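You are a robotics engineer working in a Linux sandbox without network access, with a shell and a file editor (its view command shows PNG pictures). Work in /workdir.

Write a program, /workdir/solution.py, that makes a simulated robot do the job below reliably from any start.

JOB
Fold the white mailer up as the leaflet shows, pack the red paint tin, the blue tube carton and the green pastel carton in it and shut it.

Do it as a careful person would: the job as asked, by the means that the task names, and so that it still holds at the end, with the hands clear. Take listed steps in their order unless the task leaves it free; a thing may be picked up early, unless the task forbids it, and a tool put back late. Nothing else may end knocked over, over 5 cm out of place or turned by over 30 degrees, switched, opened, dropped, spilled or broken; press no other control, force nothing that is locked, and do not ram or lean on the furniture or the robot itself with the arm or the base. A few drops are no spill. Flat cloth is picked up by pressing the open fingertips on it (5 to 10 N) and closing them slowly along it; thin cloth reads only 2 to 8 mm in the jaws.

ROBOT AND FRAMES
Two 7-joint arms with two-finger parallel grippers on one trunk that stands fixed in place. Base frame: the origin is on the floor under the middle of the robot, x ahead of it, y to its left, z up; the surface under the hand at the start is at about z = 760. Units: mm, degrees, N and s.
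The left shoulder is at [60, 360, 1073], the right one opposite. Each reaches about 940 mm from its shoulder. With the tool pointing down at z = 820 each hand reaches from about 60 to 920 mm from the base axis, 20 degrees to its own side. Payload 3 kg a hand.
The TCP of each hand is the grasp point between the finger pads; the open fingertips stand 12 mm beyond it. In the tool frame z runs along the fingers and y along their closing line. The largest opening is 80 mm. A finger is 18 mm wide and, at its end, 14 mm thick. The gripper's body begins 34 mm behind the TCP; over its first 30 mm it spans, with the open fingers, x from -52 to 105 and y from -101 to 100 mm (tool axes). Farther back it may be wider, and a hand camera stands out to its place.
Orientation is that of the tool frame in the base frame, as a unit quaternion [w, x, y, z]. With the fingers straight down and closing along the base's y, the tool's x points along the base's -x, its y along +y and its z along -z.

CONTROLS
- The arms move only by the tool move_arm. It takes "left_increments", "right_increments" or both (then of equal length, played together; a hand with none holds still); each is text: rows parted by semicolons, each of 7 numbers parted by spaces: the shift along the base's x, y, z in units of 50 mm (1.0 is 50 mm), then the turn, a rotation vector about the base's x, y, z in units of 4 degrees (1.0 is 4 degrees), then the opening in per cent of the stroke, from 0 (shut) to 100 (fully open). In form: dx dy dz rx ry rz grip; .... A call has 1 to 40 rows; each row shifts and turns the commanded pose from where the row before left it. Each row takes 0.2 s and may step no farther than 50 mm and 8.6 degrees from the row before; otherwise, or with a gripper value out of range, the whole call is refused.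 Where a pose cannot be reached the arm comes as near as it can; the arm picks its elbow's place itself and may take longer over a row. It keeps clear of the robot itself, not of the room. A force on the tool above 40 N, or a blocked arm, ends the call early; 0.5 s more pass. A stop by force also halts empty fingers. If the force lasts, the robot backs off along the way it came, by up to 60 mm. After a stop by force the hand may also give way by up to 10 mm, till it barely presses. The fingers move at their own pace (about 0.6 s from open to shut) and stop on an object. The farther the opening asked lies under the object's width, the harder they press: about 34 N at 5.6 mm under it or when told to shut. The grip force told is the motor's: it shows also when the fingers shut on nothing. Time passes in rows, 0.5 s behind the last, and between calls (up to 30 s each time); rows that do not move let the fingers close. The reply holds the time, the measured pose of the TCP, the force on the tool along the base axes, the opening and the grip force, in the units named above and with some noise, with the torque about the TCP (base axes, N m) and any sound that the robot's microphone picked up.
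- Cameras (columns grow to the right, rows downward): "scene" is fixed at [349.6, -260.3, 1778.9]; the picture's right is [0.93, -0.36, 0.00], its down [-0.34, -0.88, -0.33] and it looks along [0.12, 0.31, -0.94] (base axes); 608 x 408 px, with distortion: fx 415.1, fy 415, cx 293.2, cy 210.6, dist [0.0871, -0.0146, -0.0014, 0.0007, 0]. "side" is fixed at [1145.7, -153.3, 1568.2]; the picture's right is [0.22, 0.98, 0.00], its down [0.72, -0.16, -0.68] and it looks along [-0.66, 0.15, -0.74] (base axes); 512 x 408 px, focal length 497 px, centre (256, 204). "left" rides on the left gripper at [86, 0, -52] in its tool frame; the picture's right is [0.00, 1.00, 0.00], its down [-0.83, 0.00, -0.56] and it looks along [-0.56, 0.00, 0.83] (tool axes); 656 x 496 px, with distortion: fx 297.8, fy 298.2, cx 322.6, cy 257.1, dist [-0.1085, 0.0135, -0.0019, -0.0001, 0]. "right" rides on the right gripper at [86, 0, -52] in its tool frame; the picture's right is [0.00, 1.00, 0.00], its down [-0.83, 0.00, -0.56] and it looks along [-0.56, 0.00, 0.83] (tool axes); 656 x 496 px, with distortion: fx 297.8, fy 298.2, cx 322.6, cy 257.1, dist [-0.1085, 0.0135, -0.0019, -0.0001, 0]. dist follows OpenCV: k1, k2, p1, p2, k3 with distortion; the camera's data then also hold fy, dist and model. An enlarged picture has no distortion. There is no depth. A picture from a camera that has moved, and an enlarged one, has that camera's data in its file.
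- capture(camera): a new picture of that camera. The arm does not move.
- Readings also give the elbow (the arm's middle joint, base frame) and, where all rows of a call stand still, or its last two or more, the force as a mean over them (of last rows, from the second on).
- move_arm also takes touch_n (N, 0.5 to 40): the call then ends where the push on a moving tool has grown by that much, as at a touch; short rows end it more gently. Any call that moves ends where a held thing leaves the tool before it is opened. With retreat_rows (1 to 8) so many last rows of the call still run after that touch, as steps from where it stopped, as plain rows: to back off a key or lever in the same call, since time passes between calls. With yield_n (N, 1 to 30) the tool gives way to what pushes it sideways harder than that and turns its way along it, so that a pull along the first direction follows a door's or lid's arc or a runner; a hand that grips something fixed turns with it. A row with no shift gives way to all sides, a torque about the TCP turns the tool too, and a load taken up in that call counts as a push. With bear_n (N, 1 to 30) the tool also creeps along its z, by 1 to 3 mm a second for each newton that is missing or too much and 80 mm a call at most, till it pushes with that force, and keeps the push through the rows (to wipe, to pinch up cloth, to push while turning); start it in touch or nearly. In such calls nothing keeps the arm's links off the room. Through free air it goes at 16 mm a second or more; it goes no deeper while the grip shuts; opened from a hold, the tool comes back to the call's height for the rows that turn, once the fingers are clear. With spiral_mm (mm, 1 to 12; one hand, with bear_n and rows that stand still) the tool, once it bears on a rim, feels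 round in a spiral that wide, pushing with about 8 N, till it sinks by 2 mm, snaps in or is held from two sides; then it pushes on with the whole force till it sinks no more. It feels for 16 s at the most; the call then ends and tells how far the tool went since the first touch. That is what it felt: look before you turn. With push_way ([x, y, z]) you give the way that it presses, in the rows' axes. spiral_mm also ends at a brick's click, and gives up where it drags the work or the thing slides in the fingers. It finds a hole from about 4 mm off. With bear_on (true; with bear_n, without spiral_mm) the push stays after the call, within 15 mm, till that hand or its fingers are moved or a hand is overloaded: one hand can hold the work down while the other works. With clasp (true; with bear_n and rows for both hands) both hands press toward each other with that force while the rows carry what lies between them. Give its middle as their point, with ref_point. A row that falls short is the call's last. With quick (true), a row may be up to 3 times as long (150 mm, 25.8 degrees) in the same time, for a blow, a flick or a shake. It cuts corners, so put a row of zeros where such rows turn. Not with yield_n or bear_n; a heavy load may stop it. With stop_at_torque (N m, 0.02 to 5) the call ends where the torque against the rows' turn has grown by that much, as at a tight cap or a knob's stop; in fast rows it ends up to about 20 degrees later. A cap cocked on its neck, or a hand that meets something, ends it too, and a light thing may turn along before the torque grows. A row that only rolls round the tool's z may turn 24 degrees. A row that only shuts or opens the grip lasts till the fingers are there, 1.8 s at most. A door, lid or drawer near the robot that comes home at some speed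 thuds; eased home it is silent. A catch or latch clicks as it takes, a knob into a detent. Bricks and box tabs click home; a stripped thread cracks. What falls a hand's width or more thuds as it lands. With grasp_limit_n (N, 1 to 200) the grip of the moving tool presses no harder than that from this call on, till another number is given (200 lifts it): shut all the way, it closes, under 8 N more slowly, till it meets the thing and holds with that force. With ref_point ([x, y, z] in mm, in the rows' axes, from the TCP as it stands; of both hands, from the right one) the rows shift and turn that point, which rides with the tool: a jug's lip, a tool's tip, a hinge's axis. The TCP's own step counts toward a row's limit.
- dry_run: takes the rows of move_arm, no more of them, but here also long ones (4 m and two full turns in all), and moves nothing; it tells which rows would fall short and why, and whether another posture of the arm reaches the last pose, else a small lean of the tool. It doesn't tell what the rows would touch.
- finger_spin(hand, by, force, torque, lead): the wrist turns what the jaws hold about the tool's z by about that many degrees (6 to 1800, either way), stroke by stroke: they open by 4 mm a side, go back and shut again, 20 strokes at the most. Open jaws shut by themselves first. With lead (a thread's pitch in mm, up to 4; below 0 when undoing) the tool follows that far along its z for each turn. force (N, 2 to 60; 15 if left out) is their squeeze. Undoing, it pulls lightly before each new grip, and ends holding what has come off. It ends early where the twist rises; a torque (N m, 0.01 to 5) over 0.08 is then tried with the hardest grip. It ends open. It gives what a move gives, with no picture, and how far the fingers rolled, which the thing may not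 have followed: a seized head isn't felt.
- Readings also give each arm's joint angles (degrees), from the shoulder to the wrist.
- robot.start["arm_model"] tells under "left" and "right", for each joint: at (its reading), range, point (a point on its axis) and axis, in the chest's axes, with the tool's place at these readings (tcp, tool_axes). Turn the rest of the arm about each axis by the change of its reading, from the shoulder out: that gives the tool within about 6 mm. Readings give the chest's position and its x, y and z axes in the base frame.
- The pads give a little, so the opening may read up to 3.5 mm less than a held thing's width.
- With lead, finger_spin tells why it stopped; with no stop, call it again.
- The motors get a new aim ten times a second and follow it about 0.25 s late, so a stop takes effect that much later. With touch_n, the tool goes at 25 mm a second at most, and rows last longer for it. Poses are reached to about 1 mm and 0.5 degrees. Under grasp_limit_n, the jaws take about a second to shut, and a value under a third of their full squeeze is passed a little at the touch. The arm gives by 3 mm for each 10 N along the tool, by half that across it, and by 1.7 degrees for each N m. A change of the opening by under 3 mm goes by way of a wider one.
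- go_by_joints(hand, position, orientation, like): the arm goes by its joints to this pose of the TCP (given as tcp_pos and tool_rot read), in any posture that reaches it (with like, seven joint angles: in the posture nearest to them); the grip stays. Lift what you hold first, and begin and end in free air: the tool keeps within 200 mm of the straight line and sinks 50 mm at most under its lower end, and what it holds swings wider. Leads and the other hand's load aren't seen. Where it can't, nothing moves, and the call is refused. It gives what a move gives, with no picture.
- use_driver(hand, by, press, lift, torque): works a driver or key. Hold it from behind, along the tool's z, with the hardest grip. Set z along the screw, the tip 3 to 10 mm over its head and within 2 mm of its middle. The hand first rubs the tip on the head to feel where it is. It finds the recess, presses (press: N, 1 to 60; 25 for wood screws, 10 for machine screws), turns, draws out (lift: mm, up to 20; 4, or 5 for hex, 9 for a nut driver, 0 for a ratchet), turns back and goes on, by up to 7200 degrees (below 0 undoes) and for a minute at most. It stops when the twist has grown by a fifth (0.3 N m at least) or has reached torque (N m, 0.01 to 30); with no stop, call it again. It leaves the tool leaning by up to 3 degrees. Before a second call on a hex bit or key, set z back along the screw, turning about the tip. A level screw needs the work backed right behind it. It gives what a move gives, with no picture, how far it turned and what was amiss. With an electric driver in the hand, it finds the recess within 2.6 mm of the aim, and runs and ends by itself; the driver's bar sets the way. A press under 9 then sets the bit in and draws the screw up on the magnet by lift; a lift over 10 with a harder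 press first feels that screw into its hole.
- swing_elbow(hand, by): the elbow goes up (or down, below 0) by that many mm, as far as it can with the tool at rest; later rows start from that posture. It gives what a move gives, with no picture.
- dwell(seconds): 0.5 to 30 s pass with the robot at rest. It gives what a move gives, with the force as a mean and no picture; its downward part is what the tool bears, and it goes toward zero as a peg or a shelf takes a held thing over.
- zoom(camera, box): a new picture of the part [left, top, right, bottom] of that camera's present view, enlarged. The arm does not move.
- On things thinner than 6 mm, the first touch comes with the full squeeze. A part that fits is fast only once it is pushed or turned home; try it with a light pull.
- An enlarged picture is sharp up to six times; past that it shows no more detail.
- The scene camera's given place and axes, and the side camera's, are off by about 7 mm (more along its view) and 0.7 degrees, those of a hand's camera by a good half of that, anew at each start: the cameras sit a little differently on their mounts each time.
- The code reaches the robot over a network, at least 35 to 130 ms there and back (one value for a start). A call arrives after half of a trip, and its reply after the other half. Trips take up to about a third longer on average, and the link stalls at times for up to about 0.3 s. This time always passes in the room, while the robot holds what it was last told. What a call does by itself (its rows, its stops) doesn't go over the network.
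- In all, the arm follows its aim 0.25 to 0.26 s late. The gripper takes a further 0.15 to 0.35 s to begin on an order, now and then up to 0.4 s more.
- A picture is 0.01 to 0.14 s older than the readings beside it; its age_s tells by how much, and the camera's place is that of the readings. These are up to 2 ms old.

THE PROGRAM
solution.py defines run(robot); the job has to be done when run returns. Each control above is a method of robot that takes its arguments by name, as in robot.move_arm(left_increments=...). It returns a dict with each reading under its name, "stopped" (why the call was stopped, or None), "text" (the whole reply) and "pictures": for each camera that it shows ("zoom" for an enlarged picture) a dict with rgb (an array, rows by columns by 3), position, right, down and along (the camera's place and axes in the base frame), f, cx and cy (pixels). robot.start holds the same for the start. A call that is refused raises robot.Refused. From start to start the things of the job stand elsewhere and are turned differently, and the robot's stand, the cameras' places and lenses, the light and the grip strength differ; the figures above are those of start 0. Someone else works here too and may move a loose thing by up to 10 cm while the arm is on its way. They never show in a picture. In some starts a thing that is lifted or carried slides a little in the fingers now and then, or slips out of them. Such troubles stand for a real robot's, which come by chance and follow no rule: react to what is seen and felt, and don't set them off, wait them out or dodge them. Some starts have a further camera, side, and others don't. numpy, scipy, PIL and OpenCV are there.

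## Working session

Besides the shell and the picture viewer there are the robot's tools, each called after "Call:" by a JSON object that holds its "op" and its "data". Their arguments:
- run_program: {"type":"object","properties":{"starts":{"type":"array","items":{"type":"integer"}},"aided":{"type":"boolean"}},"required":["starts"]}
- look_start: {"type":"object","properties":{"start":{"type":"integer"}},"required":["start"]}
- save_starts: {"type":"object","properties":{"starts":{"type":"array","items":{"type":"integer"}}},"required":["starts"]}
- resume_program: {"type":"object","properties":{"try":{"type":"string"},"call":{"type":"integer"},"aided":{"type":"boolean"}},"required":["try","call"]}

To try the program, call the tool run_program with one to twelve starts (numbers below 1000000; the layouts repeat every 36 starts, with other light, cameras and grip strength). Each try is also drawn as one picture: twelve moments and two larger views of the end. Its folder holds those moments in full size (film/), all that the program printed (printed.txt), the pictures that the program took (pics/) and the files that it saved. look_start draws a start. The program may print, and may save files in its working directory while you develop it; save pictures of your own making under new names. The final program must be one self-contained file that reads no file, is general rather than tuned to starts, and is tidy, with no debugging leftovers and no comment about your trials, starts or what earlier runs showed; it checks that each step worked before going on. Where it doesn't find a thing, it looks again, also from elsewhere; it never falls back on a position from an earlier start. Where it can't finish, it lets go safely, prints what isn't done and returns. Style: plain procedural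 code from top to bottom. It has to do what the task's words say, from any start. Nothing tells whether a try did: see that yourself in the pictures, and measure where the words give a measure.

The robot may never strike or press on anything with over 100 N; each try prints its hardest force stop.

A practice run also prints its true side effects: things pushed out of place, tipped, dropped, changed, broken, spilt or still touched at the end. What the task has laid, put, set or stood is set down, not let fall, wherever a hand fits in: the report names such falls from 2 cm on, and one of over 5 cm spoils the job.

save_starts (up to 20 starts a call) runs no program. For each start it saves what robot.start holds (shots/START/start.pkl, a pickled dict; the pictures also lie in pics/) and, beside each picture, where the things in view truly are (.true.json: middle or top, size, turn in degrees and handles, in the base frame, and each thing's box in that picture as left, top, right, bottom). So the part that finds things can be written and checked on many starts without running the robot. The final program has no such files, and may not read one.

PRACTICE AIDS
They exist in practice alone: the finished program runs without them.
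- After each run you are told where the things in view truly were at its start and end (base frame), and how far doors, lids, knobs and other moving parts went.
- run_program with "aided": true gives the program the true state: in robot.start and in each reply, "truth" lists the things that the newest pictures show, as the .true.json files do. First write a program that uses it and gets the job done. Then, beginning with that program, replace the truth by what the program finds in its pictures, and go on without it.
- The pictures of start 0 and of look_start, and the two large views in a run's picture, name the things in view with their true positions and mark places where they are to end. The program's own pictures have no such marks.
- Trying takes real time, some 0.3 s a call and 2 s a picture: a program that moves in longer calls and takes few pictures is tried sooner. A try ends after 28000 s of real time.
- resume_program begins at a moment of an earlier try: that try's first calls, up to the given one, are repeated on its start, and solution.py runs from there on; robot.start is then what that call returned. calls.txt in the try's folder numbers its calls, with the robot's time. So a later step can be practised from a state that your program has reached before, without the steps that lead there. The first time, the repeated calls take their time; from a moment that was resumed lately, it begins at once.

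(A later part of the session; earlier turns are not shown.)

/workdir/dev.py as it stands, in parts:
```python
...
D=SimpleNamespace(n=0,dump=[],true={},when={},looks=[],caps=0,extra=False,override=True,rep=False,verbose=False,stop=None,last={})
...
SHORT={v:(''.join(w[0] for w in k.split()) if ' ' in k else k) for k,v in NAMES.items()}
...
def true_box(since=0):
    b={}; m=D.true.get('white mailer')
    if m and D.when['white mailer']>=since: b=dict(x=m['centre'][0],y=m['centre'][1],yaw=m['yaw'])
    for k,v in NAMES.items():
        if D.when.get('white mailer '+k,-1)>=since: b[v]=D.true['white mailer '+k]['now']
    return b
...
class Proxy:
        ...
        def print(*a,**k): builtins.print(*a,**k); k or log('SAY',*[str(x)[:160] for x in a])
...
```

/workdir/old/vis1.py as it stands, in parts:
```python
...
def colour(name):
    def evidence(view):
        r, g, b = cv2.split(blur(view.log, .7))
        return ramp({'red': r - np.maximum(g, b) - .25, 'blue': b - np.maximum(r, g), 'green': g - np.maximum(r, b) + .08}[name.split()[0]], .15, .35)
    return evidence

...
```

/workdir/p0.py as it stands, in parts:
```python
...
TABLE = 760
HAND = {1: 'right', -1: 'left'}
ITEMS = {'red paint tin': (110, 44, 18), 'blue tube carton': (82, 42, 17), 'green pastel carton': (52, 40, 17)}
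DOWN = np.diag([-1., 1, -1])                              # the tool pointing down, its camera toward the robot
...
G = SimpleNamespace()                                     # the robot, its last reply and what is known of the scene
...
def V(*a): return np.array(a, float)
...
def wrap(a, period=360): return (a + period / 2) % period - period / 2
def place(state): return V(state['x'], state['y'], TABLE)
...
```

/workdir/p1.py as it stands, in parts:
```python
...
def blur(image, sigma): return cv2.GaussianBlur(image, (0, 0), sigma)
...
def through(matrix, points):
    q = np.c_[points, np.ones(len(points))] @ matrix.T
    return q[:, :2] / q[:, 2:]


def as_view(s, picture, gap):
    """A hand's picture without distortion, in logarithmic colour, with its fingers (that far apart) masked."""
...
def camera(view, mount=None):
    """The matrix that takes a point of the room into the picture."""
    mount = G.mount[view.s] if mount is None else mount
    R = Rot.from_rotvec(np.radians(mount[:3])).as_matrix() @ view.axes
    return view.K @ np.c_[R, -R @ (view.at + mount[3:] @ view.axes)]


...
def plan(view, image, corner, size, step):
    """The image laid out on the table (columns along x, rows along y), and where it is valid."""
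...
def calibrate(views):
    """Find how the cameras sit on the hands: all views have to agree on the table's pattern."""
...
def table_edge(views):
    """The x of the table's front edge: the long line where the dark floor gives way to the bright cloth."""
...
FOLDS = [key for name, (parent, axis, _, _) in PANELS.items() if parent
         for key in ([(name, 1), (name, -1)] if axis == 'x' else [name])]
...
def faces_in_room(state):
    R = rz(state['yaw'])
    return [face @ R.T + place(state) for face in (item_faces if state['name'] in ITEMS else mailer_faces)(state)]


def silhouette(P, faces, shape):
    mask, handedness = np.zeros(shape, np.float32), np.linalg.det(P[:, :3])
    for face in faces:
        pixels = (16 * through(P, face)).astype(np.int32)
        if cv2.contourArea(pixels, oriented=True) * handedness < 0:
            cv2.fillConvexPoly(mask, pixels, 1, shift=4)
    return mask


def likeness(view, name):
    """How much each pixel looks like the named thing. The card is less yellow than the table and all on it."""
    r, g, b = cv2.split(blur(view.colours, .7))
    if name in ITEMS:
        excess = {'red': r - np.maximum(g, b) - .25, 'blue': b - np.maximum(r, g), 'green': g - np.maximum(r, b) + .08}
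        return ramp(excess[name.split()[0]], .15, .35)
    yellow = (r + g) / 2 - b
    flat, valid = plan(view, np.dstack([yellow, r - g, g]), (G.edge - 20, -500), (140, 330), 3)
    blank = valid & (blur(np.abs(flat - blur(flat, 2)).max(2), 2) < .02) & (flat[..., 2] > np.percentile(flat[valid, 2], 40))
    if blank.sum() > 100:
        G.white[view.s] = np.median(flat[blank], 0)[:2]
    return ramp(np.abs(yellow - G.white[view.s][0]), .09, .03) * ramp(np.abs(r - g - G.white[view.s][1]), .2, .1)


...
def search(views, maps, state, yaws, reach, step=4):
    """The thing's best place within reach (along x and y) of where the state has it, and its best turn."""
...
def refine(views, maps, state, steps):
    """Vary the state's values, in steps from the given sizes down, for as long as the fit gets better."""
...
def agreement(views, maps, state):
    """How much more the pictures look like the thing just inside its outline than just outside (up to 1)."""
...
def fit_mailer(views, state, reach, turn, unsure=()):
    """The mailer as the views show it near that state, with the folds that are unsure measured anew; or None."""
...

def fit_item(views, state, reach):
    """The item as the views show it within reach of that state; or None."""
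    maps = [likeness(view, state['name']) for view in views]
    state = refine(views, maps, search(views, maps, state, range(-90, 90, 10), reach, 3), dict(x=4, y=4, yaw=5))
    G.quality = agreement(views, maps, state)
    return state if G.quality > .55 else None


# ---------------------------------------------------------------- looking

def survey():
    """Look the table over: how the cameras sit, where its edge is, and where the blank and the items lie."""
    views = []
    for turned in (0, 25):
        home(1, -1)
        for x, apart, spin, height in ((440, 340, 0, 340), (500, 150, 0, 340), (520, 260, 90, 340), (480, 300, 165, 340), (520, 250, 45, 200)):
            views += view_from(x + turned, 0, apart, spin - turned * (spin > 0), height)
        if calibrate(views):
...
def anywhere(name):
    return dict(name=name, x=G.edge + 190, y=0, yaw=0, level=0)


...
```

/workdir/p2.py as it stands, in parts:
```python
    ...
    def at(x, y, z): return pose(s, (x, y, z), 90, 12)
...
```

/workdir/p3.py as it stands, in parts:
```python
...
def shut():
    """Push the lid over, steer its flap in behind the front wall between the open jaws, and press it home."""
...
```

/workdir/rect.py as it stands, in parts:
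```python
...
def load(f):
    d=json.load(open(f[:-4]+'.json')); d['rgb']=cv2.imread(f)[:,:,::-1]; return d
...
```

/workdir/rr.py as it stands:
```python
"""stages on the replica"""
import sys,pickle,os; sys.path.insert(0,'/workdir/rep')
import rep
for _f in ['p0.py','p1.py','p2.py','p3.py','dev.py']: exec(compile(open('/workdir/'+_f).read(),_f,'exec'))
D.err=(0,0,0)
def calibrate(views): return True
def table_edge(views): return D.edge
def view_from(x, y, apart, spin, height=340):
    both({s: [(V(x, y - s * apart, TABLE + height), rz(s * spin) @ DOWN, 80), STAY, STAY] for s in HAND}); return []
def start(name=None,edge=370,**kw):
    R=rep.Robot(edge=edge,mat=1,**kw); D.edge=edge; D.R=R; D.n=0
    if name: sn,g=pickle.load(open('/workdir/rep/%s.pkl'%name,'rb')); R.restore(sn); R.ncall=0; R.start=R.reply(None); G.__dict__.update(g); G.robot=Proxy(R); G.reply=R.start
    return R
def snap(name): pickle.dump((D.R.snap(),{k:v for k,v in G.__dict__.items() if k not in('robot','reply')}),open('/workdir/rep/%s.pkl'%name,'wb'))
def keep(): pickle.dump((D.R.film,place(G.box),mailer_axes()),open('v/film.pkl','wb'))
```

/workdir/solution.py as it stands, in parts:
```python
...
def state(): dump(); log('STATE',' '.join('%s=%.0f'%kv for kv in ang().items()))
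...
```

```bash
cd /workdir; sed -n 60,254p rep/rep.py | cut -c1-260
```

```text
            s+='<geom name="%s:fin%s" type="mesh" mesh="%s" %s/>'%(h,nm,mesh([(x*w,y*k,z) for x in(1,-1) for w,y,z in((9,.5,-5),(9,14.5,-5),(10,26,-21),(10.5,26,-34),(10.5,2,-34))]),e%(.5,'.45 .45 .45 1',0))
            s+='</body>'
        return s+'</body>'
    body=panel('floor')+hand('left')+hand('right')
    for n,(sz,m,c) in ITEMS.items():
        body+='<body name="%s"><freejoint/><geom name="%s#0" type="box" size="%s" mass="%f" friction=".4 .005 .0001" rgba="%s"/></body>'%(n,n,f(np.array(sz)/2e3),m,c)
    tb=box('table',[edge,-700,730],[edge+800,700,760],'priority="1" friction="%f .005 .0001" rgba=".8 .7 .5 1"'%mu_t)
    if mat: tb+=box('mat',[edge+295,-450,750],[edge+700,450,762],'priority="1" friction="%f .005 .0001" rgba=".3 .5 .3 1"'%mu_t)
    eq=''.join('<joint joint1="%sP" joint2="%sN" solref=".004 1"/>'%(h,h) for h in('left','right'))
    act=''.join('<position joint="%s%s" kp="12000" forcerange="-34 34"/>'%(h,k) for h in('left','right') for k in 'PN')
    ex=''.join('<exclude body1="%sP" body2="%sN"/>'%(h,h) for h in('left','right'))
    return mujoco.MjModel.from_xml_string('''<mujoco><option timestep=".002" integrator="implicitfast" cone="elliptic" impratio="10" noslip_iterations="3" iterations="40" tolerance="1e-7"/>
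    <default><geom solref=".004 1" solimp=".99 .999 .0005"/></default><asset>%s</asset><worldbody>
    %s%s</worldbody><contact>%s</contact><equality>%s</equality><actuator>%s</actuator></mujoco>'''%(''.join(meshes),tb,body,ex,eq,act))
def short(n): return ''.join(w[0] for w in n.split()) if ' ' in n else n
class Refused(Exception): pass
HN=('left','right')
class Robot:
    Refused=Refused
    def __init__(s,c=(560,0),yaw=-90,items=((560,380,0),(560,-330,0),(560,-420,0)),**kw):
        s.m=m=build(**kw); s.d=d=mujoco.MjData(m)
        s.J=[n for n in P if n!='floor']; s.jid=np.array([m.joint(n).id for n in s.J]); s.qa=m.jnt_qposadr[s.jid]
        s.ln=np.array([P[n][3] for n in s.J],float); s.mx=np.zeros(len(s.J)); s.rest=np.zeros(len(s.J))
        def put(b,p,q):
            a=m.jnt_qposadr[m.body(b).jntadr[0]]; d.qpos[a:a+7]=[*(np.array(p)/1e3),*q]
        yq=lambda a:[np.cos(np.radians(a)/2),0,0,np.sin(np.radians(a)/2)]
        put('floor',(*c,761.5+2*kw.get('mat',0)),yq(yaw))
        for n,it in zip(ITEMS,items): put(n,(it[0],it[1],760+ITEMS[n][0][2]/2),yq(it[2]))
        s.H={}; s.path={h:[] for h in HN}; s.A={h:Arm(h) for h in HN}
        for i,(h,p) in enumerate((('left',(537,256,1081)),('right',(551,-193,1064)))):
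            put(h,p,(0,0,1,0)); b=m.body(h)
            for k in 'PN': d.qpos[m.joint(h+k).qposadr]=.04
            s.H[h]=dict(b=b.id,qa=m.jnt_qposadr[b.jntadr[0]],va=b.dofadr[0],p=np.array(p)/1e3,q=np.array([0,0,1.,0]),ap=np.array(p)/1e3,aq=np.array([0,0,1.,0]),g=100.,ag=100.,F=np.zeros(3),T=np.zeros(3),bear=None,i=i,lim=34.)
        s.gn=[m.geom(i).name for i in range(m.ngeom)]
        s.film=[]; s.touch={}; s.ncall=0; s.crease(); mujoco.mj_forward(m,d); s.start=s.reply(None)
    def snap(s): return copy.deepcopy((s.d.qpos.copy(),s.d.time,s.H,s.mx,s.rest,s.ncall))
    def restore(s,st):
        q,s.d.time,s.H,s.mx,s.rest,s.ncall=copy.deepcopy(st); s.d.qpos[:]=q; s.d.qvel[:]=0; s.crease(); mujoco.mj_forward(s.m,s.d); s.start=s.reply(None)
    def crease(s):
        q=np.degrees(s.d.qpos[s.qa]); mx=np.maximum(s.mx,q); old=s.rest.copy()
        R=lambda a:np.sign(a)*np.interp(np.abs(a),[0,14,22,50,96,114,128,139,144,180],[0,0,4.5,21,53,65,74,81,85,110])
        mx=np.maximum(mx,-q); s.mx=mx; a=np.maximum(mx,14); el=a-R(a); k=np.interp(a,[14,35,90,180],[1.38,1.35,.85,.8])/el*s.ln
        g=np.sign(q)*(np.abs(q)>.9*np.minimum(mx,180)); s.rest+=g*np.maximum(g*(R(q)-s.rest),0)*.006
        s.rest=np.clip(s.rest,q-el*1.15,q+el*.9)
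        for sd in('left','right'):
            i=[s.J.index(sd+n) for n in(' outer wall',' wall top',' inner wall')]
            if s.mx[i[0]]>900: s.rest[i]=old[i]+np.clip(90-old[i],-.1,.1); k[i]=100
            elif abs(q[i[0]]-90)<6 and q[i[1]]>72 and abs(q[i].sum()-270)<3: s.mx[i]=999; k[i]=100; s.rest[i]=q[i]; s.heard='click, click'
        s.m.jnt_stiffness[s.jid]=k*1e-3*57.3; s.m.qpos_spring[s.qa]=np.radians(s.rest)
    def tick(s):
        """20 ms"""
        m,d=s.m,s.d; s.crease(); e=np.zeros(3); qi=np.zeros(4); qe=np.zeros(4); Hs=list(s.H.values())
        for H in Hs:
            if H['bear']:
                n,w=H['bear']; w=d.xmat[H['b']].reshape(3,3)[:,2] if w is None else w
                H['p']=H['p']+w*(12 if -H['F']@w<.15 else np.clip(1.5*(n+H['F']@w),-10,8))*1e-3*.02
            H['ag']+=np.clip(H['g']-H['ag'],-3.3,3.3) 
            d.ctrl[2*H['i']:2*H['i']+2]=H['ag']*.0004-(.004 if H['ag']<.5 else 0)
            m.actuator_forcerange[2*H['i']:2*H['i']+2]=(-H['lim'],34)
        for k in range(5):
            for H in Hs:
                H['ap']+=(H['p']-H['ap'])*.033; mujoco.mju_subQuat(e,H['q'],H['aq']); mujoco.mju_quatIntegrate(H['aq'],e,.033)
                a,v=H['qa'],H['va']; R=d.xmat[H['b']].reshape(3,3); z=R[:,2]; dp=H['ap']-d.qpos[a:a+3]
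                Fs=6700*dp-3400*z*(z@dp); mujoco.mju_subQuat(e,H['aq'],d.qpos[a+3:a+7])
                d.qfrc_applied[v:v+3]=Fs-150*d.qvel[v:v+3]; d.qfrc_applied[v+3:v+6]=33.8*e-.8*d.qvel[v+3:v+6]
                H['F']=H['F']*.9+.1*d.qfrc_constraint[v:v+3]; H['T']=H['T']*.9+.1*(R@d.qfrc_constraint[v+3:v+6])
            mujoco.mj_step(m,d,2)
    def contacts(s):
        o={}; fo=np.zeros(6)
        for i in range(s.d.ncon):
            c=s.d.contact[i]; a,b=s.gn[c.geom1],s.gn[c.geom2]
            if ':' not in a: a,b=b,a
            if ':' not in a: continue
            mujoco.mj_contactForce(s.m,s.d,i,fo); k=a[0]+a[a.index(':'):]+'>'+short(b.split('#')[0]); o[k]=o.get(k,0)+fo[0]
        return o
    def note(s):
        for k,v in s.contacts().items(): s.touch[k]=max(s.touch.get(k,0),v)
    def frame(s):
        s.film.append((s.ncall,s.d.time,s.d.qpos.copy()))
        for h,H in s.H.items():
            A=s.A[h]; A.q=H.get('j',A.at); e=A.ik(s.d.xpos[H['b']]*1e3,s.d.xmat[H['b']].reshape(3,3)); H['j']=A.q.copy(); s.path[h].append((len(s.film),s.ncall,s.d.xpos[H['b']]*1e3,s.d.xmat[H['b']].reshape(3,3).copy()))
            def warn(k,v): s.touch[k]=max(s.touch.get(k,0),v)
            if e>1: warn(h[0]+':miss>x',e)
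            m=np.minimum(A.q-A.rng[:,0],A.rng[:,1]-A.q); m[3]=min(A.q[3]-21,174-A.q[3])
            if m.min()<12: warn(h[0]+':lim>j%d'%(m.argmin()+1),12-m.min())
            if A.q[5]<12: warn(h[0]+':low>j6',12-A.q[5])
        d,n=gap(s.A['left'],s.A['right'])
        if d<45: s.touch['w:near>'+n]=max(s.touch.get('w:near>'+n,0),45-d)
    def wait(s,t):
        for k in range(int(t/.02)):
            s.tick()
            if k%3==0: s.note()
        s.frame()
    def go_by_joints(s,hand,position,orientation,like):
        s.ncall+=1; H=s.H[hand]; H['bear']=None; p0=H['p'].copy(); q0=H['q'].copy(); e=np.zeros(3); mujoco.mju_subQuat(e,np.array(orientation,float),q0)
        for t in np.linspace(0,1,100):
            H['p']=p0+(np.array(position)/1e3-p0)*t; q=q0.copy(); mujoco.mju_quatIntegrate(q,e,t); H['q']=q; s.tick(); s.note()
        for k in range(20): s.tick()
        H['j']=np.array(like,float); s.wait(.1); return s.reply(None)
    def dwell(s,seconds): s.ncall+=1; s.wait(seconds); return s.reply(None)
    def move_arm(s,left_increments=None,right_increments=None,touch_n=None,bear_n=None,push_way=None,bear_on=False,grasp_limit_n=None,quick=False):
        s.ncall+=1
        rows={h:np.array([[float(x) for x in r.split()] for r in t.split(';')]) for h,t in zip(HN,(left_increments,right_increments)) if t}
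        n=len(next(iter(rows.values()))); stopped=None
        for h,r in rows.items():
            if n>40 or len(r)!=n or np.linalg.norm(r[:,:3],axis=1).max()>1.001 or np.linalg.norm(r[:,3:6],axis=1).max()>(6 if np.abs(r[:,3:5]).max()<1e-3 else 2.151): raise Refused('rows')
            H=s.H[h]; H['bear']=(bear_n,None if push_way is None else np.array(push_way)/np.linalg.norm(push_way)) if bear_n else None
            if grasp_limit_n: H['lim']=min(34,grasp_limit_n)
        F0={h:s.H[h]['F'].copy() for h in rows}
        for i in range(n):
            k=10
            if touch_n: k=max(10,int(max(np.linalg.norm(r[i,:3]) for r in rows.values())*100))
            if all(np.abs(r[i,:6]).max()==0 for r in rows.values()): k=max(k,int(max(abs(r[i,6]-s.H[h]['ag']) for h,r in rows.items())/3.3)+(10 if any(r[i,6]!=s.H[h]['g'] for h,r in rows.items()) else 0))
            for j in range(k):
                for h,r in rows.items():
                    H=s.H[h]; H['p']=H['p']+r[i,:3]*.05/k; H['g']=r[i,6]
                    q=np.zeros(4); rv=np.radians(r[i,3:6]*4/k); a=np.linalg.norm(rv)
                    if a>0: mujoco.mju_axisAngle2Quat(q,rv/a,a); o=np.zeros(4); mujoco.mju_mulQuat(o,q,H['q']); H['q']=o
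                s.tick()
                if j%3==0: s.note()
                for h in rows:
                    if np.linalg.norm(s.H[h]['F'])>40: stopped='force'
                    elif touch_n and np.linalg.norm(s.H[h]['F']-F0[h])>touch_n: stopped='touch'
                if stopped: break
            s.frame()
            if stopped:
                for h in rows:
                    H=s.H[h]; a=H['qa']; H['p']=s.d.qpos[a:a+3].copy(); H['q']=s.d.qpos[a+3:a+7].copy(); H['bear']=None
                break
        s.wait(.5)
        if not bear_on:
            for h in rows: s.H[h]['bear']=None
        return s.reply(stopped)
    def reply(s,stopped):
        m,d=s.m,s.d; r=dict(stopped=stopped,text='',t=d.time,pictures={}); T=[]
        for h,H in s.H.items():
            a=H['qa']; r[h+'_tcp_pos']=list(d.qpos[a:a+3]*1e3); r[h+'_tool_rot']=list(d.qpos[a+3:a+7]); r[h+'_wrist_force']=list(H['F']); r[h+'_torque']=list(H['T']); r[h+'_joint angles']=list(H.get('j',s.A[h].at))
            r[h+'_gripper_width']=float(sum(d.qpos[m.joint(h+k).qposadr[0]] for k in 'PN')*1e3); r[h+'_finger_force']=float(abs(d.actuator_force[2*H['i']]))
        for b,n in [('floor','white mailer')]+[(n,n) for n in ITEMS]:
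            R=d.body(b).xmat.reshape(3,3); T.append(dict(name=n,centre=list(d.body(b).xpos*1e3),yaw=np.degrees(np.arctan2(R[1,0],R[0,0])),tilt=np.degrees(np.arccos(min(1,R[2,2])))))
        for n,q in zip(s.J,np.degrees(d.qpos[s.qa])): T.append(dict(name='white mailer '+n,now=q))
        r['truth']=T
        if s.__dict__.get('heard'): r['heard']=s.heard; s.heard=None
        return r
    # ---- drawing
    def faces(s):
        if hasattr(s,'FC'): return s.FC
        m=s.m; s.FC=[]
            t=m.geom_type[g]; z=m.geom_size[g]
            if t==0: continue
            if t==7: k=m.geom_dataid[g]; v=m.mesh_vert[m.mesh_vertadr[k]:][:m.mesh_vertnum[k]].astype(float)
            else:
                if t==3: z=np.array([z[0],z[0],z[1]])
                v=np.array([(a,b,c) for a in(-1,1) for b in(-1,1) for c in(-1,1)])*z
            hull=ConvexHull(v); fs=[]
            for e in hull.equations:
                if any(np.abs(e[:3]-x[0]).max()<2e-3 and abs(e[3]-x[2])<1e-5 for x in fs): continue
                q=v[np.abs(v@e[:3]+e[3])<2e-5]; c=q.mean(0); u=q[0]-c; w=np.cross(e[:3],u); fs.append((e[:3],q[np.argsort(np.arctan2((q-c)@w,(q-c)@u))],e[3]))
            s.FC.append((g,fs))
        return s.FC
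    def draw(s,qpos,az,el,centre,scale=1.,size=(400,330),hide=()):
        """az=0 looks along base +x (as the robot does); centre in base mm; scale px/mm"""
        m=s.m; d=s.__dict__.setdefault('d2',mujoco.MjData(m)); d.qpos[:]=qpos; mujoco.mj_kinematics(m,d)
        a,e=np.radians(az),np.radians(el); fw=np.array([np.cos(a)*np.cos(e),np.sin(a)*np.cos(e),-np.sin(e)]); rt=np.array([np.sin(a),-np.cos(a),0]); C=np.stack([rt,np.cross(fw,rt),fw])
        w,h=size; im=np.full((h,w,3),(190,170,150),np.uint8); Z=np.full((h,w),1e9,np.float32); li=np.array([.35,.5,.8])
        pass
        for g,fs in s.faces():
            if any(x in s.gn[g] for x in hide): continue
            R=d.geom_xmat[g].reshape(3,3); p=d.geom_xpos[g]; col=m.geom_rgba[g,2::-1]*255
            if s.gn[g].startswith('left:'): col=col*(1,.9,.7)
            for n,q,_ in fs:
                nw=R@n; nc=C@nw
                if nc[2]>-1e-3: continue
                u=((q@R.T+p)*1e3-centre)@C.T*scale+(w/2,h/2,0)
                x0,y0=np.maximum(np.floor(u[:,:2].min(0)).astype(int)-1,0); x1,y1=np.minimum(np.ceil(u[:,:2].max(0)).astype(int)+2,(w,h))
                if x1<=x0 or y1<=y0: continue
                mk=np.zeros((y1-y0,x1-x0),np.uint8); pts=np.round((u[:,:2]-(x0,y0))*16).astype(np.int32)
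                cv2.fillConvexPoly(mk,pts,1,8,4); cv2.polylines(mk,[pts],True,2,1,8,4)
                z=np.clip(u[0,2]-(nc[0]*(np.arange(x0,x1)-u[0,0])[None]+nc[1]*(np.arange(y0,y1)-u[0,1])[:,None])/nc[2],u[:,2].min(),u[:,2].max())-(mk==2)*.5
                ok=(mk>0)&(z<Z[y0:y1,x0:x1]); Z[y0:y1,x0:x1][ok]=z[ok]; c=col*(.72+.28*(nw@li))
                im[y0:y1,x0:x1][ok]=c; im[y0:y1,x0:x1][ok&(mk==2)]=c*.5
        return im
    def sheet(s,frames,views,centre,cols=4,out='/workdir/v/o.png',**kw):
        ims=[]
        for n,t,q in frames:
            for v in views:
                im=s.draw(q,*v,np.array(centre,float),**kw); cv2.putText(im,'#%d %.1f'%(n,t),(3,14),0,.5,(0,0,160),1); im[:,-1]=0; im[-1]=0; ims.append(im)
        ims+=[ims[0]*0]*(-len(ims)%cols)
        cv2.imwrite(out,np.vstack([np.hstack(ims[i:i+cols]) for i in range(0,len(ims),cols)]))
if __name__=='__main__':
    import time
    r=Robot(); t=time.time(); r.dwell(2); print(time.time()-t,r.m.body_subtreemass[1],r.d.ncon)
    r.move_arm(left_increments=';'.join(['0 -.4 -.6 0 0 0 50']*8)); print(r.reply(None)['left_tcp_pos'],time.time()-t)
    r.sheet(r.film[-1:],[(0,35),(90,0),(0,89.9)],(600,0,850),cols=3,scale=.8); print(time.time()-t)
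```

```bash
cd /workdir; cat > t4.py <<'E'
exec(open('rr.py').read())
R=start('A370_13'); D.verbose=True
shut(); print({SHORT[k]:round(a) for k,a in true_box().items() if k in SHORT}); keep()
E
time python3 t4.py 2>&1 | cut -c1-200; cat fv.py
```

```text
#1 lie_down fw=83 bw=83 lid=-63 tf=54 lfe=90 lbe=91 llw=92 low=90 lwt=90 liw=90 rfe=90 rbe=90 rlw=91 row=90 rwt=90 riw=90 | l(210.0 19.9 170.0) F(-0.0 -0.0 0.0) w80.0 
#2 shut  | l(83.4 -7.9 78.8) F(-0.0 -0.0 0.0) w50.0 
#3 press  | l(83.2 -7.9 70.8) F(-0.2 0.0 4.5) w50.0 
#4 press  | l(83.5 -7.9 70.8) F(-1.1 0.1 18.2) w50.0 
#5 lie_down  | r(210.0 19.9 170.0) F(0.0 -0.0 -0.0) w80.0 
#6 shut  | r(60.4 154.3 69.9) F(0.0 -0.0 -0.0) w-0.0 
#7 shut bw=91 lid=41 | r(55.3 13.8 118.4) F(0.8 1.1 1.5) w-0.0 r:finN>lid:11 
#8 shut tf=57 | r(54.7 -33.6 140.1) F(-0.0 1.2 0.7) w48.1 l:padP>lwt:18 l:padN>lwt:26 
#9 shut tf=71 | r(54.7 -35.3 134.4) F(0.1 -0.2 1.5) w48.0 
#10 shut tf=87 | r(54.8 -30.7 127.6) F(0.4 -1.3 2.1) w48.1 
#11 shut tf=99 | r(54.9 -22.9 121.9) F(0.6 -2.2 3.0) w48.3 
#12 shut tf=111 | r(55.0 -14.1 115.8) F(0.9 -2.5 3.0) w48.2 
#13 shut tf=120 | r(55.0 -9.3 110.0) F(0.6 -1.8 4.7) w48.4 
#14 shut lid=48 | r(54.9 -14.3 101.3) F(0.1 -1.9 6.5) w48.6 
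#15 shut lid=57 | r(54.8 -19.4 93.4) F(-0.1 -0.8 6.8) w48.8 
#16 shut lid=67 tf=114 | r(55.1 -23.2 86.6) F(0.4 -2.7 8.0) w48.8 r:padP>lid:17 
#17 shut lid=86 tf=92 | r(54.8 -51.6 74.1) F(0.2 1.0 2.0) w48.1 r:padP>lid:19 l:padP>lwt:13 l:padN>lwt:16 
#18 shut lid=91 tf=88 | r(54.9 -51.8 67.5) F(-0.5 -0.1 10.0) w48.0 r:padP>lid:12 
#19 shut lid=48 tf=67 | r(209.9 19.9 169.9) F(0.0 0.0 0.0) w48.0 
#20 shut  | l(209.9 20.0 169.9) F(-0.0 0.0 0.0) w50.0 
{'fw': 83, 'bw': 91, 'lid': 47, 'tf': 67, 'lfe': 90, 'lbe': 90, 'llw': 92, 'low': 90, 'lwt': 90, 'liw': 90, 'rfe': 90, 'rbe': 90, 'rlw': 91, 'row': 90, 'rwt': 90, 'riw': 90}
# fv.py E calls n "views" centre scale : draw the saved film
from rr import *
E_=int(sys.argv[1]); R=start(edge=E_,mat=1); R.film,G.c,G.R=pickle.load(open('v/film.pkl','rb'))
film(eval(sys.argv[2]),int(sys.argv[3]),eval(sys.argv[4]),eval(sys.argv[5]),**eval('dict(%s)'%sys.argv[6]))
real	0m9.140s
user	0m9.233s
sys	0m0.072s
```

```bash
cd /workdir; cat > vt.py <<'E'
import glob,json,pickle,time,sys
for f in ['p0.py','p1.py','p2.py','p3.py']: exec(compile(open('/workdir/'+f).read(),f,'exec'))
np.set_printoptions(precision=1, suppress=True, linewidth=160)
G.white={s:V(.06,.02) for s in HAND}
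def fm(v,d=0): return '('+' '.join('%.*f'%(d,x) for x in v)+')'
def loadpic(f):
    d=json.load(open(f[:-4]+'.json')); d['rgb']=cv2.imread(f)[:,:,::-1].copy(); return d
def files_of(run): return [f for f in sorted(glob.glob('runs/%s/pics/*.png'%run)) if int(f.split('/')[-1].split('_')[0]) and f[:-4].split('_')[-1] in('left','right')]
def view_of(f,gap=80):
    v=as_view(1 if 'right' in f[-10:] else -1,loadpic(f),gap); v.f=f; return v
def views_of(run): return [view_of(f) for f in files_of(run)]
def looks_of(run): return pickle.load(open(sorted(glob.glob('runs/%s/**/looks.pkl'%run,recursive=True))[-1],'rb'))
def recall(run,L):
    fs=files_of(run); G.mount,G.edge,G.white=L['mount'],L['edge'],dict(L['white']); return [view_of(fs[c],g) for c,g in zip(L['caps'],L['gaps'])]
def start_truth(k):
    T={}
    for f in glob.glob('shots/%d/**/*.true.json'%(k%36),recursive=True):
        d=json.load(open(f)); d=d if isinstance(d,list) else d.get('things',d.get('truth'))
        for t in d: T[t['name']]=t
    return T
def rgb(a): return np.clip((np.exp(a)-6)*1.3,0,255).astype(np.uint8)[...,::-1].copy()
def overlay(v,state,im=None,col=(0,0,255)):
    im=rgb(v.colours) if im is None else im
    for face in faces_in_room(state)[::1 if state['name'] in ITEMS else 2]: cv2.polylines(im,[(16*through(camera(v),face)).astype(np.int32)],True,col,1,cv2.LINE_AA,4)
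    return im
def crop(v,im,state,m=30):
    p=through(camera(v),np.vstack(faces_in_room(state))); a=np.maximum(p.min(0)-m,0).astype(int); b=(p.max(0)+m).astype(int); return im[a[1]:b[1],a[0]:b[0]]
def sheet(ims,cols,scale=1):
    ims=[cv2.resize(i if i.ndim==3 else cv2.cvtColor(i,cv2.COLOR_GRAY2BGR),None,fx=scale,fy=scale,interpolation=cv2.INTER_AREA if scale<1 else cv2.INTER_CUBIC) for i in ims]
    h,w=max(i.shape[0] for i in ims),max(i.shape[1] for i in ims)
    ims=[np.pad(i,((0,h-i.shape[0]),(0,w-i.shape[1]),(0,0))) for i in ims]; ims+=[ims[0]*0]*(-len(ims)%cols)
    cv2.imwrite('v/o.png',np.vstack([np.hstack(ims[i:i+cols]) for i in range(0,len(ims),cols)]))
E
cat > t1.py <<'E'
from vt import *
import vt
for k in map(int,sys.argv[1:]):
    vs=views_of('033_start%d'%k); T=start_truth(k); t=time.time()
    if k==int(sys.argv[1]): print([fm(v.at) for v in vs])
    ok=calibrate(vs); t1=time.time()-t; G.edge=table_edge(vs)
    high=[v for v in vs if v.at[2]>TABLE+330][:8]
    flat=dict(dict.fromkeys(FOLDS,0),name='mailer',x=G.edge+200,y=0,yaw=0)
    b=fit_mailer(high,flat,(220,350),180); m=T['white mailer']; o='%d %s edge%d q%.2f '%(k,ok,G.edge,G.quality)+(fm([b['x']-m['centre'][0],b['y']-m['centre'][1],wrap(b['yaw']-m['yaw'])],1) if b else 'none'); t2=time.time()-t
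    for n in ITEMS:
        b=fit_item(high,anywhere(n),(200,680)); m=T[n]; o+=' | q%.2f '%G.quality+(fm([b['x']-m['centre'][0],b['y']-m['centre'][1],wrap(b['yaw']-m['yaw'],180)],1) if b else 'none')
    print(o,'t %.0f %.0f %.0f'%(t1,t2,time.time()-t),flush=True)
E
python3 t1.py 1 3 6 8 13 16 28 33
```

```text
['(458 -308 1012)', '(458 312 1011)', '(443 -273 1152)', '(446 272 1152)', '(381 -329 1152)', '(382 329 1153)', '(411 -151 1152)', '(411 149 1150)', '(519 -342 1151)', '(520 345 1153)', '(563 -322 1153)', '(563 324 1154)', '(475 -324 1113)', '(475 324 1112)']
1 True edge322 q0.84 (-0.4 1.0 -0.1) | q0.63 (-1.0 2.5 -0.8) | q0.98 (-0.5 0.5 -0.4) | q0.98 (-1.0 1.0 1.5) t 3 5 6
3 True edge420 q0.90 (0.5 -1.0 -0.5) | q0.44 none | q0.94 (-1.5 -2.5 -1.0) | q0.97 (-1.0 -1.5 -1.6) t 5 7 8
6 True edge468 q0.94 (-0.1 -0.5 -0.3) | q0.85 (-2.0 0.0 0.0) | q0.90 (0.5 -1.5 -1.0) | q0.52 none t 3 5 6
8 True edge470 q0.90 (1.5 0.0 0.1) | q0.82 (4.0 -1.0 2.0) | q0.96 (1.5 -3.0 -0.2) | q0.97 (2.0 -2.5 -0.4) t 3 5 6
13 True edge470 q0.90 (0.1 -1.1 -0.2) | q0.74 (-1.0 0.0 0.1) | q0.95 (0.0 -2.0 0.0) | q0.94 (-1.0 -2.0 -0.1) t 3 5 6
16 True edge322 q0.90 (0.6 0.5 -0.4) | q0.53 none | q0.79 (-1.0 0.0 -1.0) | q0.85 (0.0 0.0 -0.5) t 3 5 6
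28 True edge372 q0.88 (0.3 0.6 0.4) | q0.81 (0.0 -1.5 0.1) | q0.95 (1.0 1.0 0.5) | q0.94 (1.5 1.0 1.0) t 3 6 7
33 True edge320 q0.92 (0.0 1.5 0.1) | q0.70 (-1.5 2.0 0.5) | q0.55 (-14.0 -6.0 0.5) | q0.15 none t 3 5 6
```

```bash
cd /workdir; cat > t2.py <<'E'
from vt import *
ims=[]
for k,n in ((3,'red paint tin'),(16,'red paint tin'),(6,'green pastel carton'),(33,'green pastel carton'),(33,'blue tube carton')):
    vs=views_of('033_start%d'%k); T=start_truth(k); calibrate(vs); G.edge=table_edge(vs); t=T[n]; st=dict(name=n,x=t['centre'][0],y=t['centre'][1],yaw=t['yaw'],level=0)
    high=[v for v in vs if v.at[2]>TABLE+330][:8]; c=0; o=[]
    for v in high:
        p=through(camera(v),place(st)[None])[0].astype(int)
        if 40<p[0]<700 and 40<p[1]<510 and v.seen[p[1],p[0]] and c<4:
            cut=lambda a:a[p[1]-40:p[1]+40,p[0]-40:p[0]+40]
            o.append(np.vstack([cut(rgb(v.colours)),cv2.cvtColor((cut(likeness(v,n))*255).astype(np.uint8),cv2.COLOR_GRAY2BGR)])); c+=1
            print(k,n[:3],fm(blur(v.colours,2)[p[1],p[0]],2),'%.2f'%agreement([v],[likeness(v,n)],st),end='; ')
    print(fm(place(st))); ims+=o+[np.zeros((160,80,3),np.uint8)]*(4-len(o))
sheet(ims,12,1.3)
E
python3 t2.py; grep -n "red\|green" old/vis*.py | cut -c1-220
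```

```text
3 red (5.03 4.53 4.45) 0.87; 3 red (4.96 4.22 4.11) 0.96; 3 red (5.04 4.59 4.53) 0.86; 3 red (4.63 3.87 3.72) 0.68; (583 538 760)
16 red (5.01 4.29 4.08) 0.91; 16 red (5.06 4.51 4.30) 0.82; 16 red (3.95 3.11 2.81) 0.79; (416 517 760)
6 gre (3.76 4.36 3.82) 0.95; 6 gre (3.83 4.40 3.86) 0.88; 6 gre (3.72 4.30 3.80) 0.93; 6 gre (3.93 4.37 3.88) 0.94; (635 -499 760)
33 gre (3.88 4.37 3.96) 0.90; 33 gre (4.15 4.49 4.21) 0.76; 33 gre (3.46 4.01 3.53) 0.90; (359 -464 760)
33 blu (3.66 4.08 4.57) 0.89; 33 blu (4.04 4.31 4.67) 0.91; 33 blu (3.65 4.02 4.49) 0.81; 33 blu (3.33 3.69 4.21) 0.89; (454 -410 760)
old/vis1.py:1:ITEMS = {'red paint tin': (110, 44, 18), 'blue tube carton': (82, 42, 17), 'green pastel carton': (52, 40, 17)}
old/vis1.py:56:        return ramp({'red': r - np.maximum(g, b) - .25, 'blue': b - np.maximum(r, g), 'green': g - np.maximum(r, b) + .08}[name.split()[0]], .15, .35)
```

View /workdir/v/o.png

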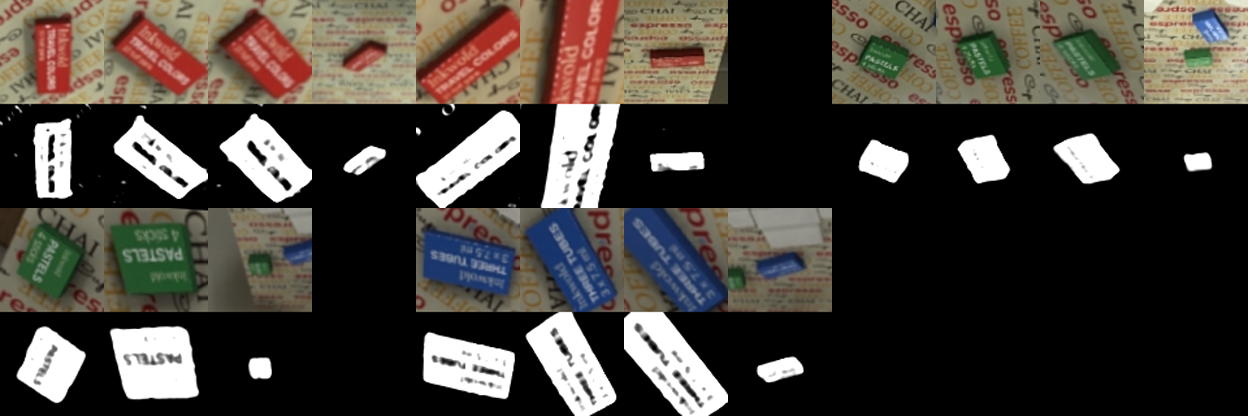

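```bash
cd /workdir; python3 - <<'E'
s=open('p1.py').read()
s=s.replace("""    state = refine(views, maps, search(views, maps, state, range(-90, 90, 10), reach, 3), dict(x=4, y=4, yaw=5))
""","""    for within in (reach, (45, 45)):
        state = search(views, maps, state, range(-90, 90, 10), within, 3)
    state = refine(views, maps, state, dict(x=4, y=4, yaw=5))
""")
open('p1.py','w').write(s)
E
python3 t1.py 1 3 6 8 13 16 28 33 | tail -8
```

```text
1 True edge322 q0.84 (-0.4 1.0 -0.1) | q0.63 (-1.0 2.5 -0.8) | q0.98 (-0.5 0.5 -0.4) | q0.98 (-1.0 1.0 1.5) t 3 5 6
3 True edge420 q0.90 (0.5 -1.0 -0.5) | q0.44 none | q0.94 (-1.5 -2.5 -1.0) | q0.97 (-1.0 -1.5 -1.6) t 6 8 9
6 True edge468 q0.94 (-0.1 -0.5 -0.3) | q0.85 (-2.0 0.0 0.0) | q0.86 (-1.0 -3.0 -1.0) | q0.97 (-1.0 -1.5 -0.2) t 4 6 7
8 True edge470 q0.90 (1.5 0.0 0.1) | q0.82 (4.0 -1.0 2.0) | q0.96 (1.5 -3.0 -0.2) | q0.97 (2.0 -2.5 -0.4) t 3 5 6
13 True edge470 q0.90 (0.1 -1.1 -0.2) | q0.77 (2.0 0.5 0.1) | q0.95 (0.0 -2.0 0.0) | q0.94 (-1.0 -2.0 -0.1) t 3 5 6
16 True edge322 q0.90 (0.6 0.5 -0.4) | q0.53 none | q0.75 (-1.0 1.5 -1.0) | q0.85 (0.0 0.0 -0.5) t 3 5 6
28 True edge372 q0.88 (0.3 0.6 0.4) | q0.81 (-1.5 1.0 -0.5) | q0.95 (1.0 1.0 0.5) | q0.94 (1.5 1.0 1.0) t 3 6 7
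33 True edge320 q0.92 (0.0 1.5 0.1) | q0.70 (-1.5 2.0 0.5) | q0.97 (1.0 1.5 0.5) | q0.08 none t 3 5 6
```

```bash
cd /workdir; cat > t2.py <<'E'
from vt import *
ims=[]
for k,n in ((3,'red paint tin'),(16,'red paint tin'),(33,'green pastel carton')):
    vs=views_of('033_start%d'%k); T=start_truth(k); calibrate(vs); G.edge=table_edge(vs); t=T[n]; st=dict(name=n,x=t['centre'][0],y=t['centre'][1],yaw=t['yaw'],level=0)
    high=[v for v in vs if v.at[2]>TABLE+330][:8]; maps=[likeness(v,n) for v in high]
    s=search(high,maps,anywhere(n),range(-90,90,10),(200,680),3); s2=search(high,maps,s,range(-90,90,10),(45,45),3); s3=refine(high,maps,s2,dict(x=4,y=4,yaw=5))
    print(k,[fm([q['x'],q['y'],q['yaw']]) for q in (st,s,s2,s3)],['%.2f'%agreement([v],[m],s3) for v,m in zip(high,maps)])
    ims.append(np.vstack([(255*plan(v,m,(300,-650),(110,330),4)[0]).astype(np.uint8).T for v,m in zip(high,maps)]))
sheet(ims,3,1)
E
python3 t2.py
```

```text
3 ['(583 538 55)', '(580 555 60)', '(586 540 60)', '(586 540 56)'] ['0.00', '0.90', '0.00', '0.88', '0.00', '0.91', '0.73', '0.00']
16 ['(416 517 -173)', '(416 531 10)', '(419 516 10)', '(418 519 6)'] ['-0.02', '0.92', '0.00', '0.77', '0.00', '0.80', '0.79', '0.00']
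33 ['(359 -464 -89)', '(702 654 -90)', '(708 642 0)', '(708 644 0)'] ['-0.00', '0.60', '0.00', '0.55', '0.00', '0.57', '0.15', '0.00']
```

View /workdir/v/o.png

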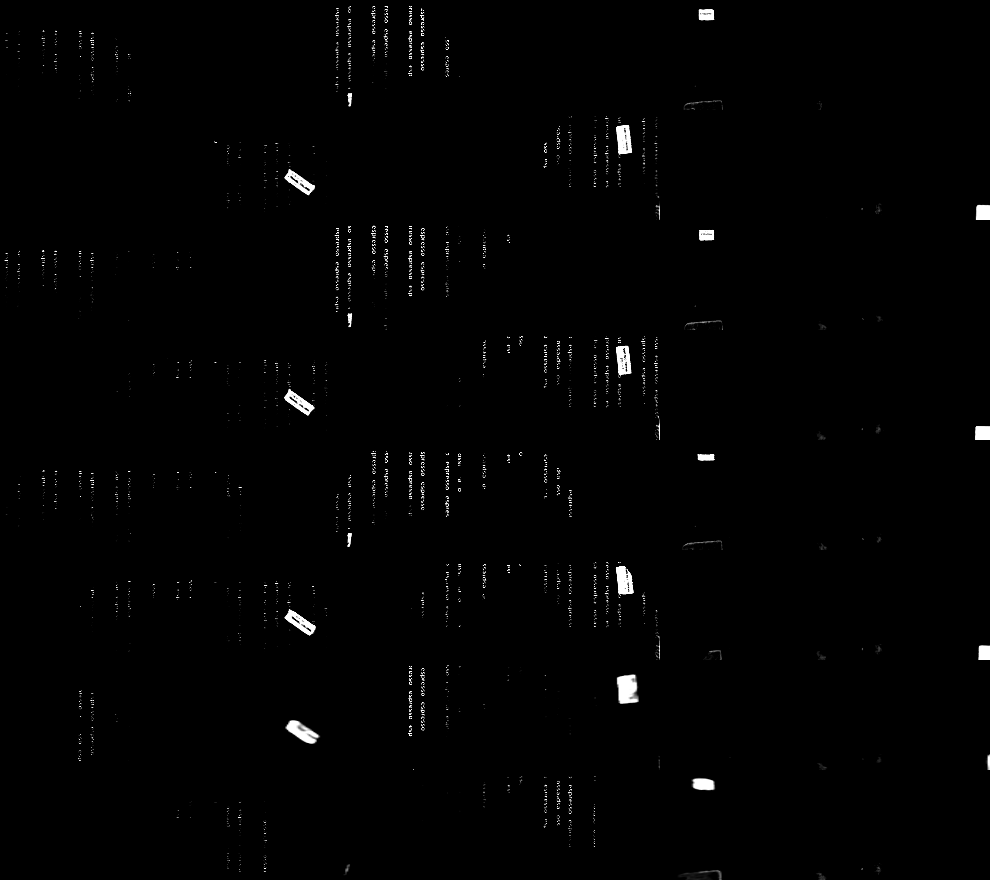

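```bash
cd /workdir; python3 - <<'E'
from vt import *
import collections
C=collections.defaultdict(list)
for k in range(36):
    for n,t in start_truth(k).items():
        if not n.startswith('white mailer '): C[n].append((k,*np.round(t.get('centre',t.get('top',[0,0,0]))).astype(int)))
for n,v in C.items(): a=np.array(v); print(n,len(v),'x',a[:,1].min(),a[:,1].max(),'|y|',abs(a[:,2]).min(),abs(a[:,2]).max())
ims=[cv2.imread(glob.glob('shots/%d/**/*scene.png'%k,recursive=True)[0]) for k in (33,16,1,3,6,20)]
sheet(ims,3,.8)
E
```

```text
white mailer 36 x 448 730 |y| 0 182
red paint tin 36 x 387 697 |y| 191 538
blue tube carton 36 x 404 720 |y| 132 457
green pastel carton 36 x 359 707 |y| 121 499
watercolour set lid 9 x 734 885 |y| 275 425
pocket watercolour set 7 x 735 835 |y| 275 425
empty half pan 4 x 695 845 |y| 385 485
mailer leaflet 1 x 872 872 |y| 80 80
```

View /workdir/v/o.png

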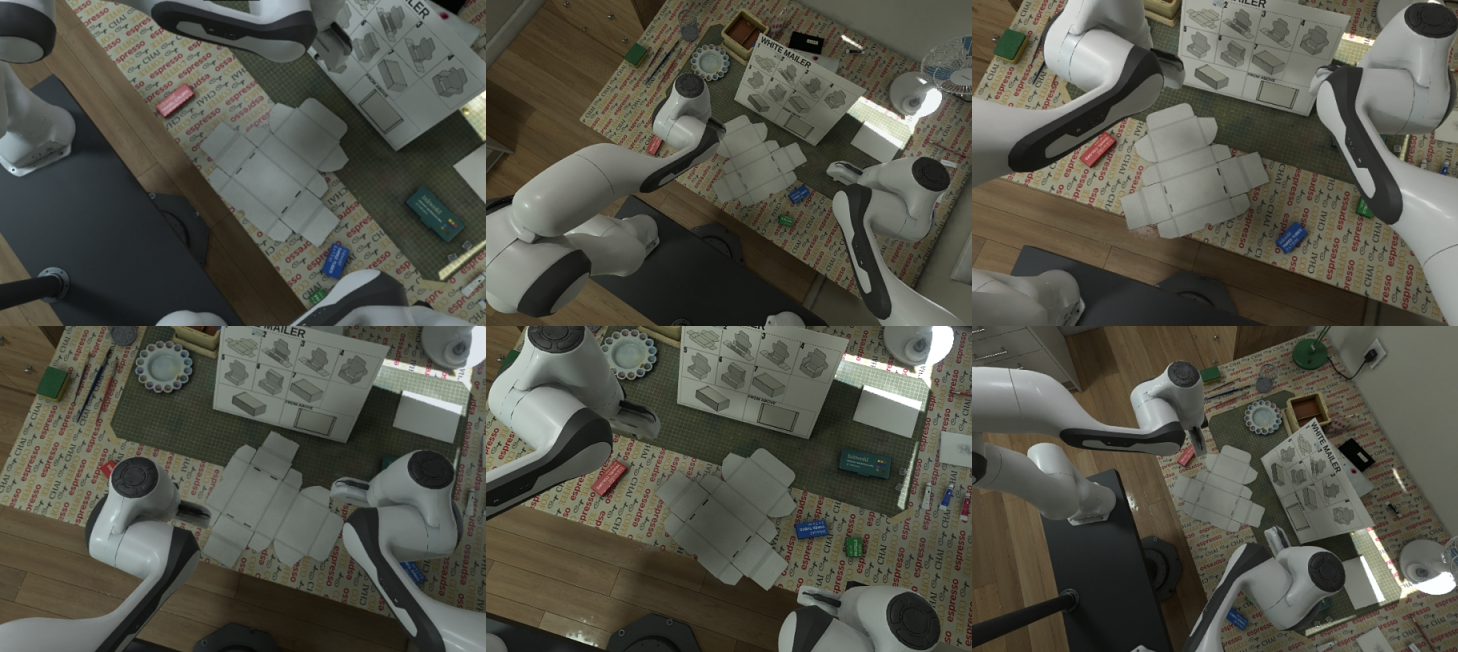

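```bash
cd /workdir; python3 - <<'E'
s=open('p1.py').read()
a=s.index('def silhouette('); b=s.index('def likeness(')
s=s[:a]+'''def silhouette(P, faces, shape):
    mask, handedness = np.zeros(shape, np.float32), np.linalg.det(P[:, :3])
    for face in faces:
        q = face @ P[:, :3].T + P[:, 3]
        if q[:, 2].min() > .05 * np.abs(q[:, 2]).max():
            pixels = np.clip(16 * q[:, :2] / q[:, 2:], -1e5, 1e5).astype(np.int32)
            if cv2.contourArea(pixels, oriented=True) * handedness < 0:
                cv2.fillConvexPoly(mask, pixels, 1, shift=4)
    return mask


'''+s[b:]
a=s.index('def fit_item('); b=s.index('# ---------------------------------------------------------------- looking')
s=s[:a]+'''def fit_item(views, state, reach):
    """The item as the views show it within reach of that state; or None. Other things may have its colour."""
    maps = rest = [likeness(view, state['name']) for view in views]
    candidates = []
    while len(candidates) < 5 and all(quality < .8 for quality, _ in candidates):
        found = state
        for within in (reach, (45, 45)):
            found = search(views, rest, found, range(-90, 90, 10), within, 3)
        found = refine(views, maps, found, dict(x=4, y=4, yaw=5))
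        candidates.append((agreement(views, maps, found), found))
        rest = [image * (blur(silhouette(camera(view), faces_in_room(found), image.shape), 5) < .01)
                for view, image in zip(views, rest)]
    G.quality, found = max(candidates, key=lambda candidate: candidate[0])
    return found if G.quality > .62 else None


'''+s[b:]
open('p1.py','w').write(s)
E
python3 t1.py 1 3 6 8 13 16 28 33 | tail -8
```

```text
1 True edge322 q0.84 (-0.4 1.0 -0.1) | q0.63 (-1.0 2.5 -0.8) | q0.98 (-0.5 0.5 -0.4) | q0.98 (-1.0 1.0 1.5) t 3 5 8
3 True edge420 q0.90 (0.5 -1.0 -0.5) | q0.87 (3.0 2.0 1.2) | q0.94 (-1.5 -2.5 -1.0) | q0.97 (-1.0 -1.5 -1.6) t 5 7 8
6 True edge468 q0.94 (-0.1 -0.5 -0.3) | q0.85 (-2.0 0.0 0.0) | q0.86 (-1.0 -3.0 -1.0) | q0.97 (-1.0 -1.5 -0.2) t 3 6 7
8 True edge470 q0.90 (1.5 0.0 0.1) | q0.82 (4.0 -1.0 2.0) | q0.96 (1.5 -3.0 -0.2) | q0.97 (2.0 -2.5 -0.4) t 3 6 7
13 True edge470 q0.90 (0.1 -1.1 -0.2) | q0.77 (2.0 0.5 0.1) | q0.95 (0.0 -2.0 0.0) | q0.94 (-1.0 -2.0 -0.1) t 4 6 9
16 True edge322 q0.90 (0.6 0.5 -0.4) | q0.83 (0.0 1.0 -2.0) | q0.75 (-1.0 1.5 -1.0) | q0.85 (0.0 0.0 -0.5) t 3 6 9
28 True edge372 q0.88 (0.3 0.6 0.4) | q0.81 (-1.5 1.0 -0.5) | q0.95 (1.0 1.0 0.5) | q0.94 (1.5 1.0 1.0) t 4 6 8
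33 True edge320 q0.92 (0.0 1.5 0.1) | q0.70 (-1.5 2.0 0.5) | q0.97 (1.0 1.5 0.5) | q0.98 (1.0 3.0 -0.4) t 3 6 9
```

```bash
cd /workdir; cat > t2.py <<'E'
from vt import *
ims=[]
for k,n in ((1,'red paint tin'),(33,'red paint tin'),(13,'red paint tin')):
    vs=views_of('033_start%d'%k); T=start_truth(k); calibrate(vs); G.edge=table_edge(vs); t=T[n]; st=dict(name=n,x=t['centre'][0],y=t['centre'][1],yaw=t['yaw'],level=0)
    high=[v for v in vs if v.at[2]>TABLE+330][:8]; c=0; o=[]
    for v in high:
        p=through(camera(v),place(st)[None])[0].astype(int)
        if 60<p[0]<690 and 60<p[1]<495 and v.seen[p[1],p[0]] and c<7:
            cut=lambda a:a[p[1]-60:p[1]+60,p[0]-60:p[0]+60]
            o.append(np.vstack([cut(rgb(v.colours)),cv2.cvtColor((cut(likeness(v,n))*255).astype(np.uint8),cv2.COLOR_GRAY2BGR)])); c+=1
            m=cv2.erode(silhouette(camera(v),faces_in_room(st)[:1],v.seen.shape),np.ones((3,3)))>0; e=(v.colours[...,0]-v.colours[...,1:].max(2))[m]
            print('%.2f'%agreement([v],[likeness(v,n)],st),fm(np.percentile(e,[25,50,75]),2),end='; ')
    print(fm(place(st))); ims+=o+[np.zeros((240,120,3),np.uint8)]*(7-len(o))
sheet(ims,7,1.3)
E
python3 t2.py
```

```text
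0.57 (0.15 0.28 0.43); 0.61 (0.24 0.41 0.61); 0.83 (0.53 0.79 0.99); 0.60 (0.46 0.54 0.63); (479 394 760)
0.82 (0.56 0.93 1.12); 0.76 (0.49 0.58 0.79); 0.81 (0.63 0.94 1.19); (387 203 760)
0.90 (0.54 0.81 0.97); 0.81 (0.63 0.96 1.12); 0.69 (0.57 0.91 1.15); 0.68 (0.41 0.56 0.74); 0.74 (0.51 0.62 0.73); 0.75 (0.55 0.85 1.08); (555 280 760)
```

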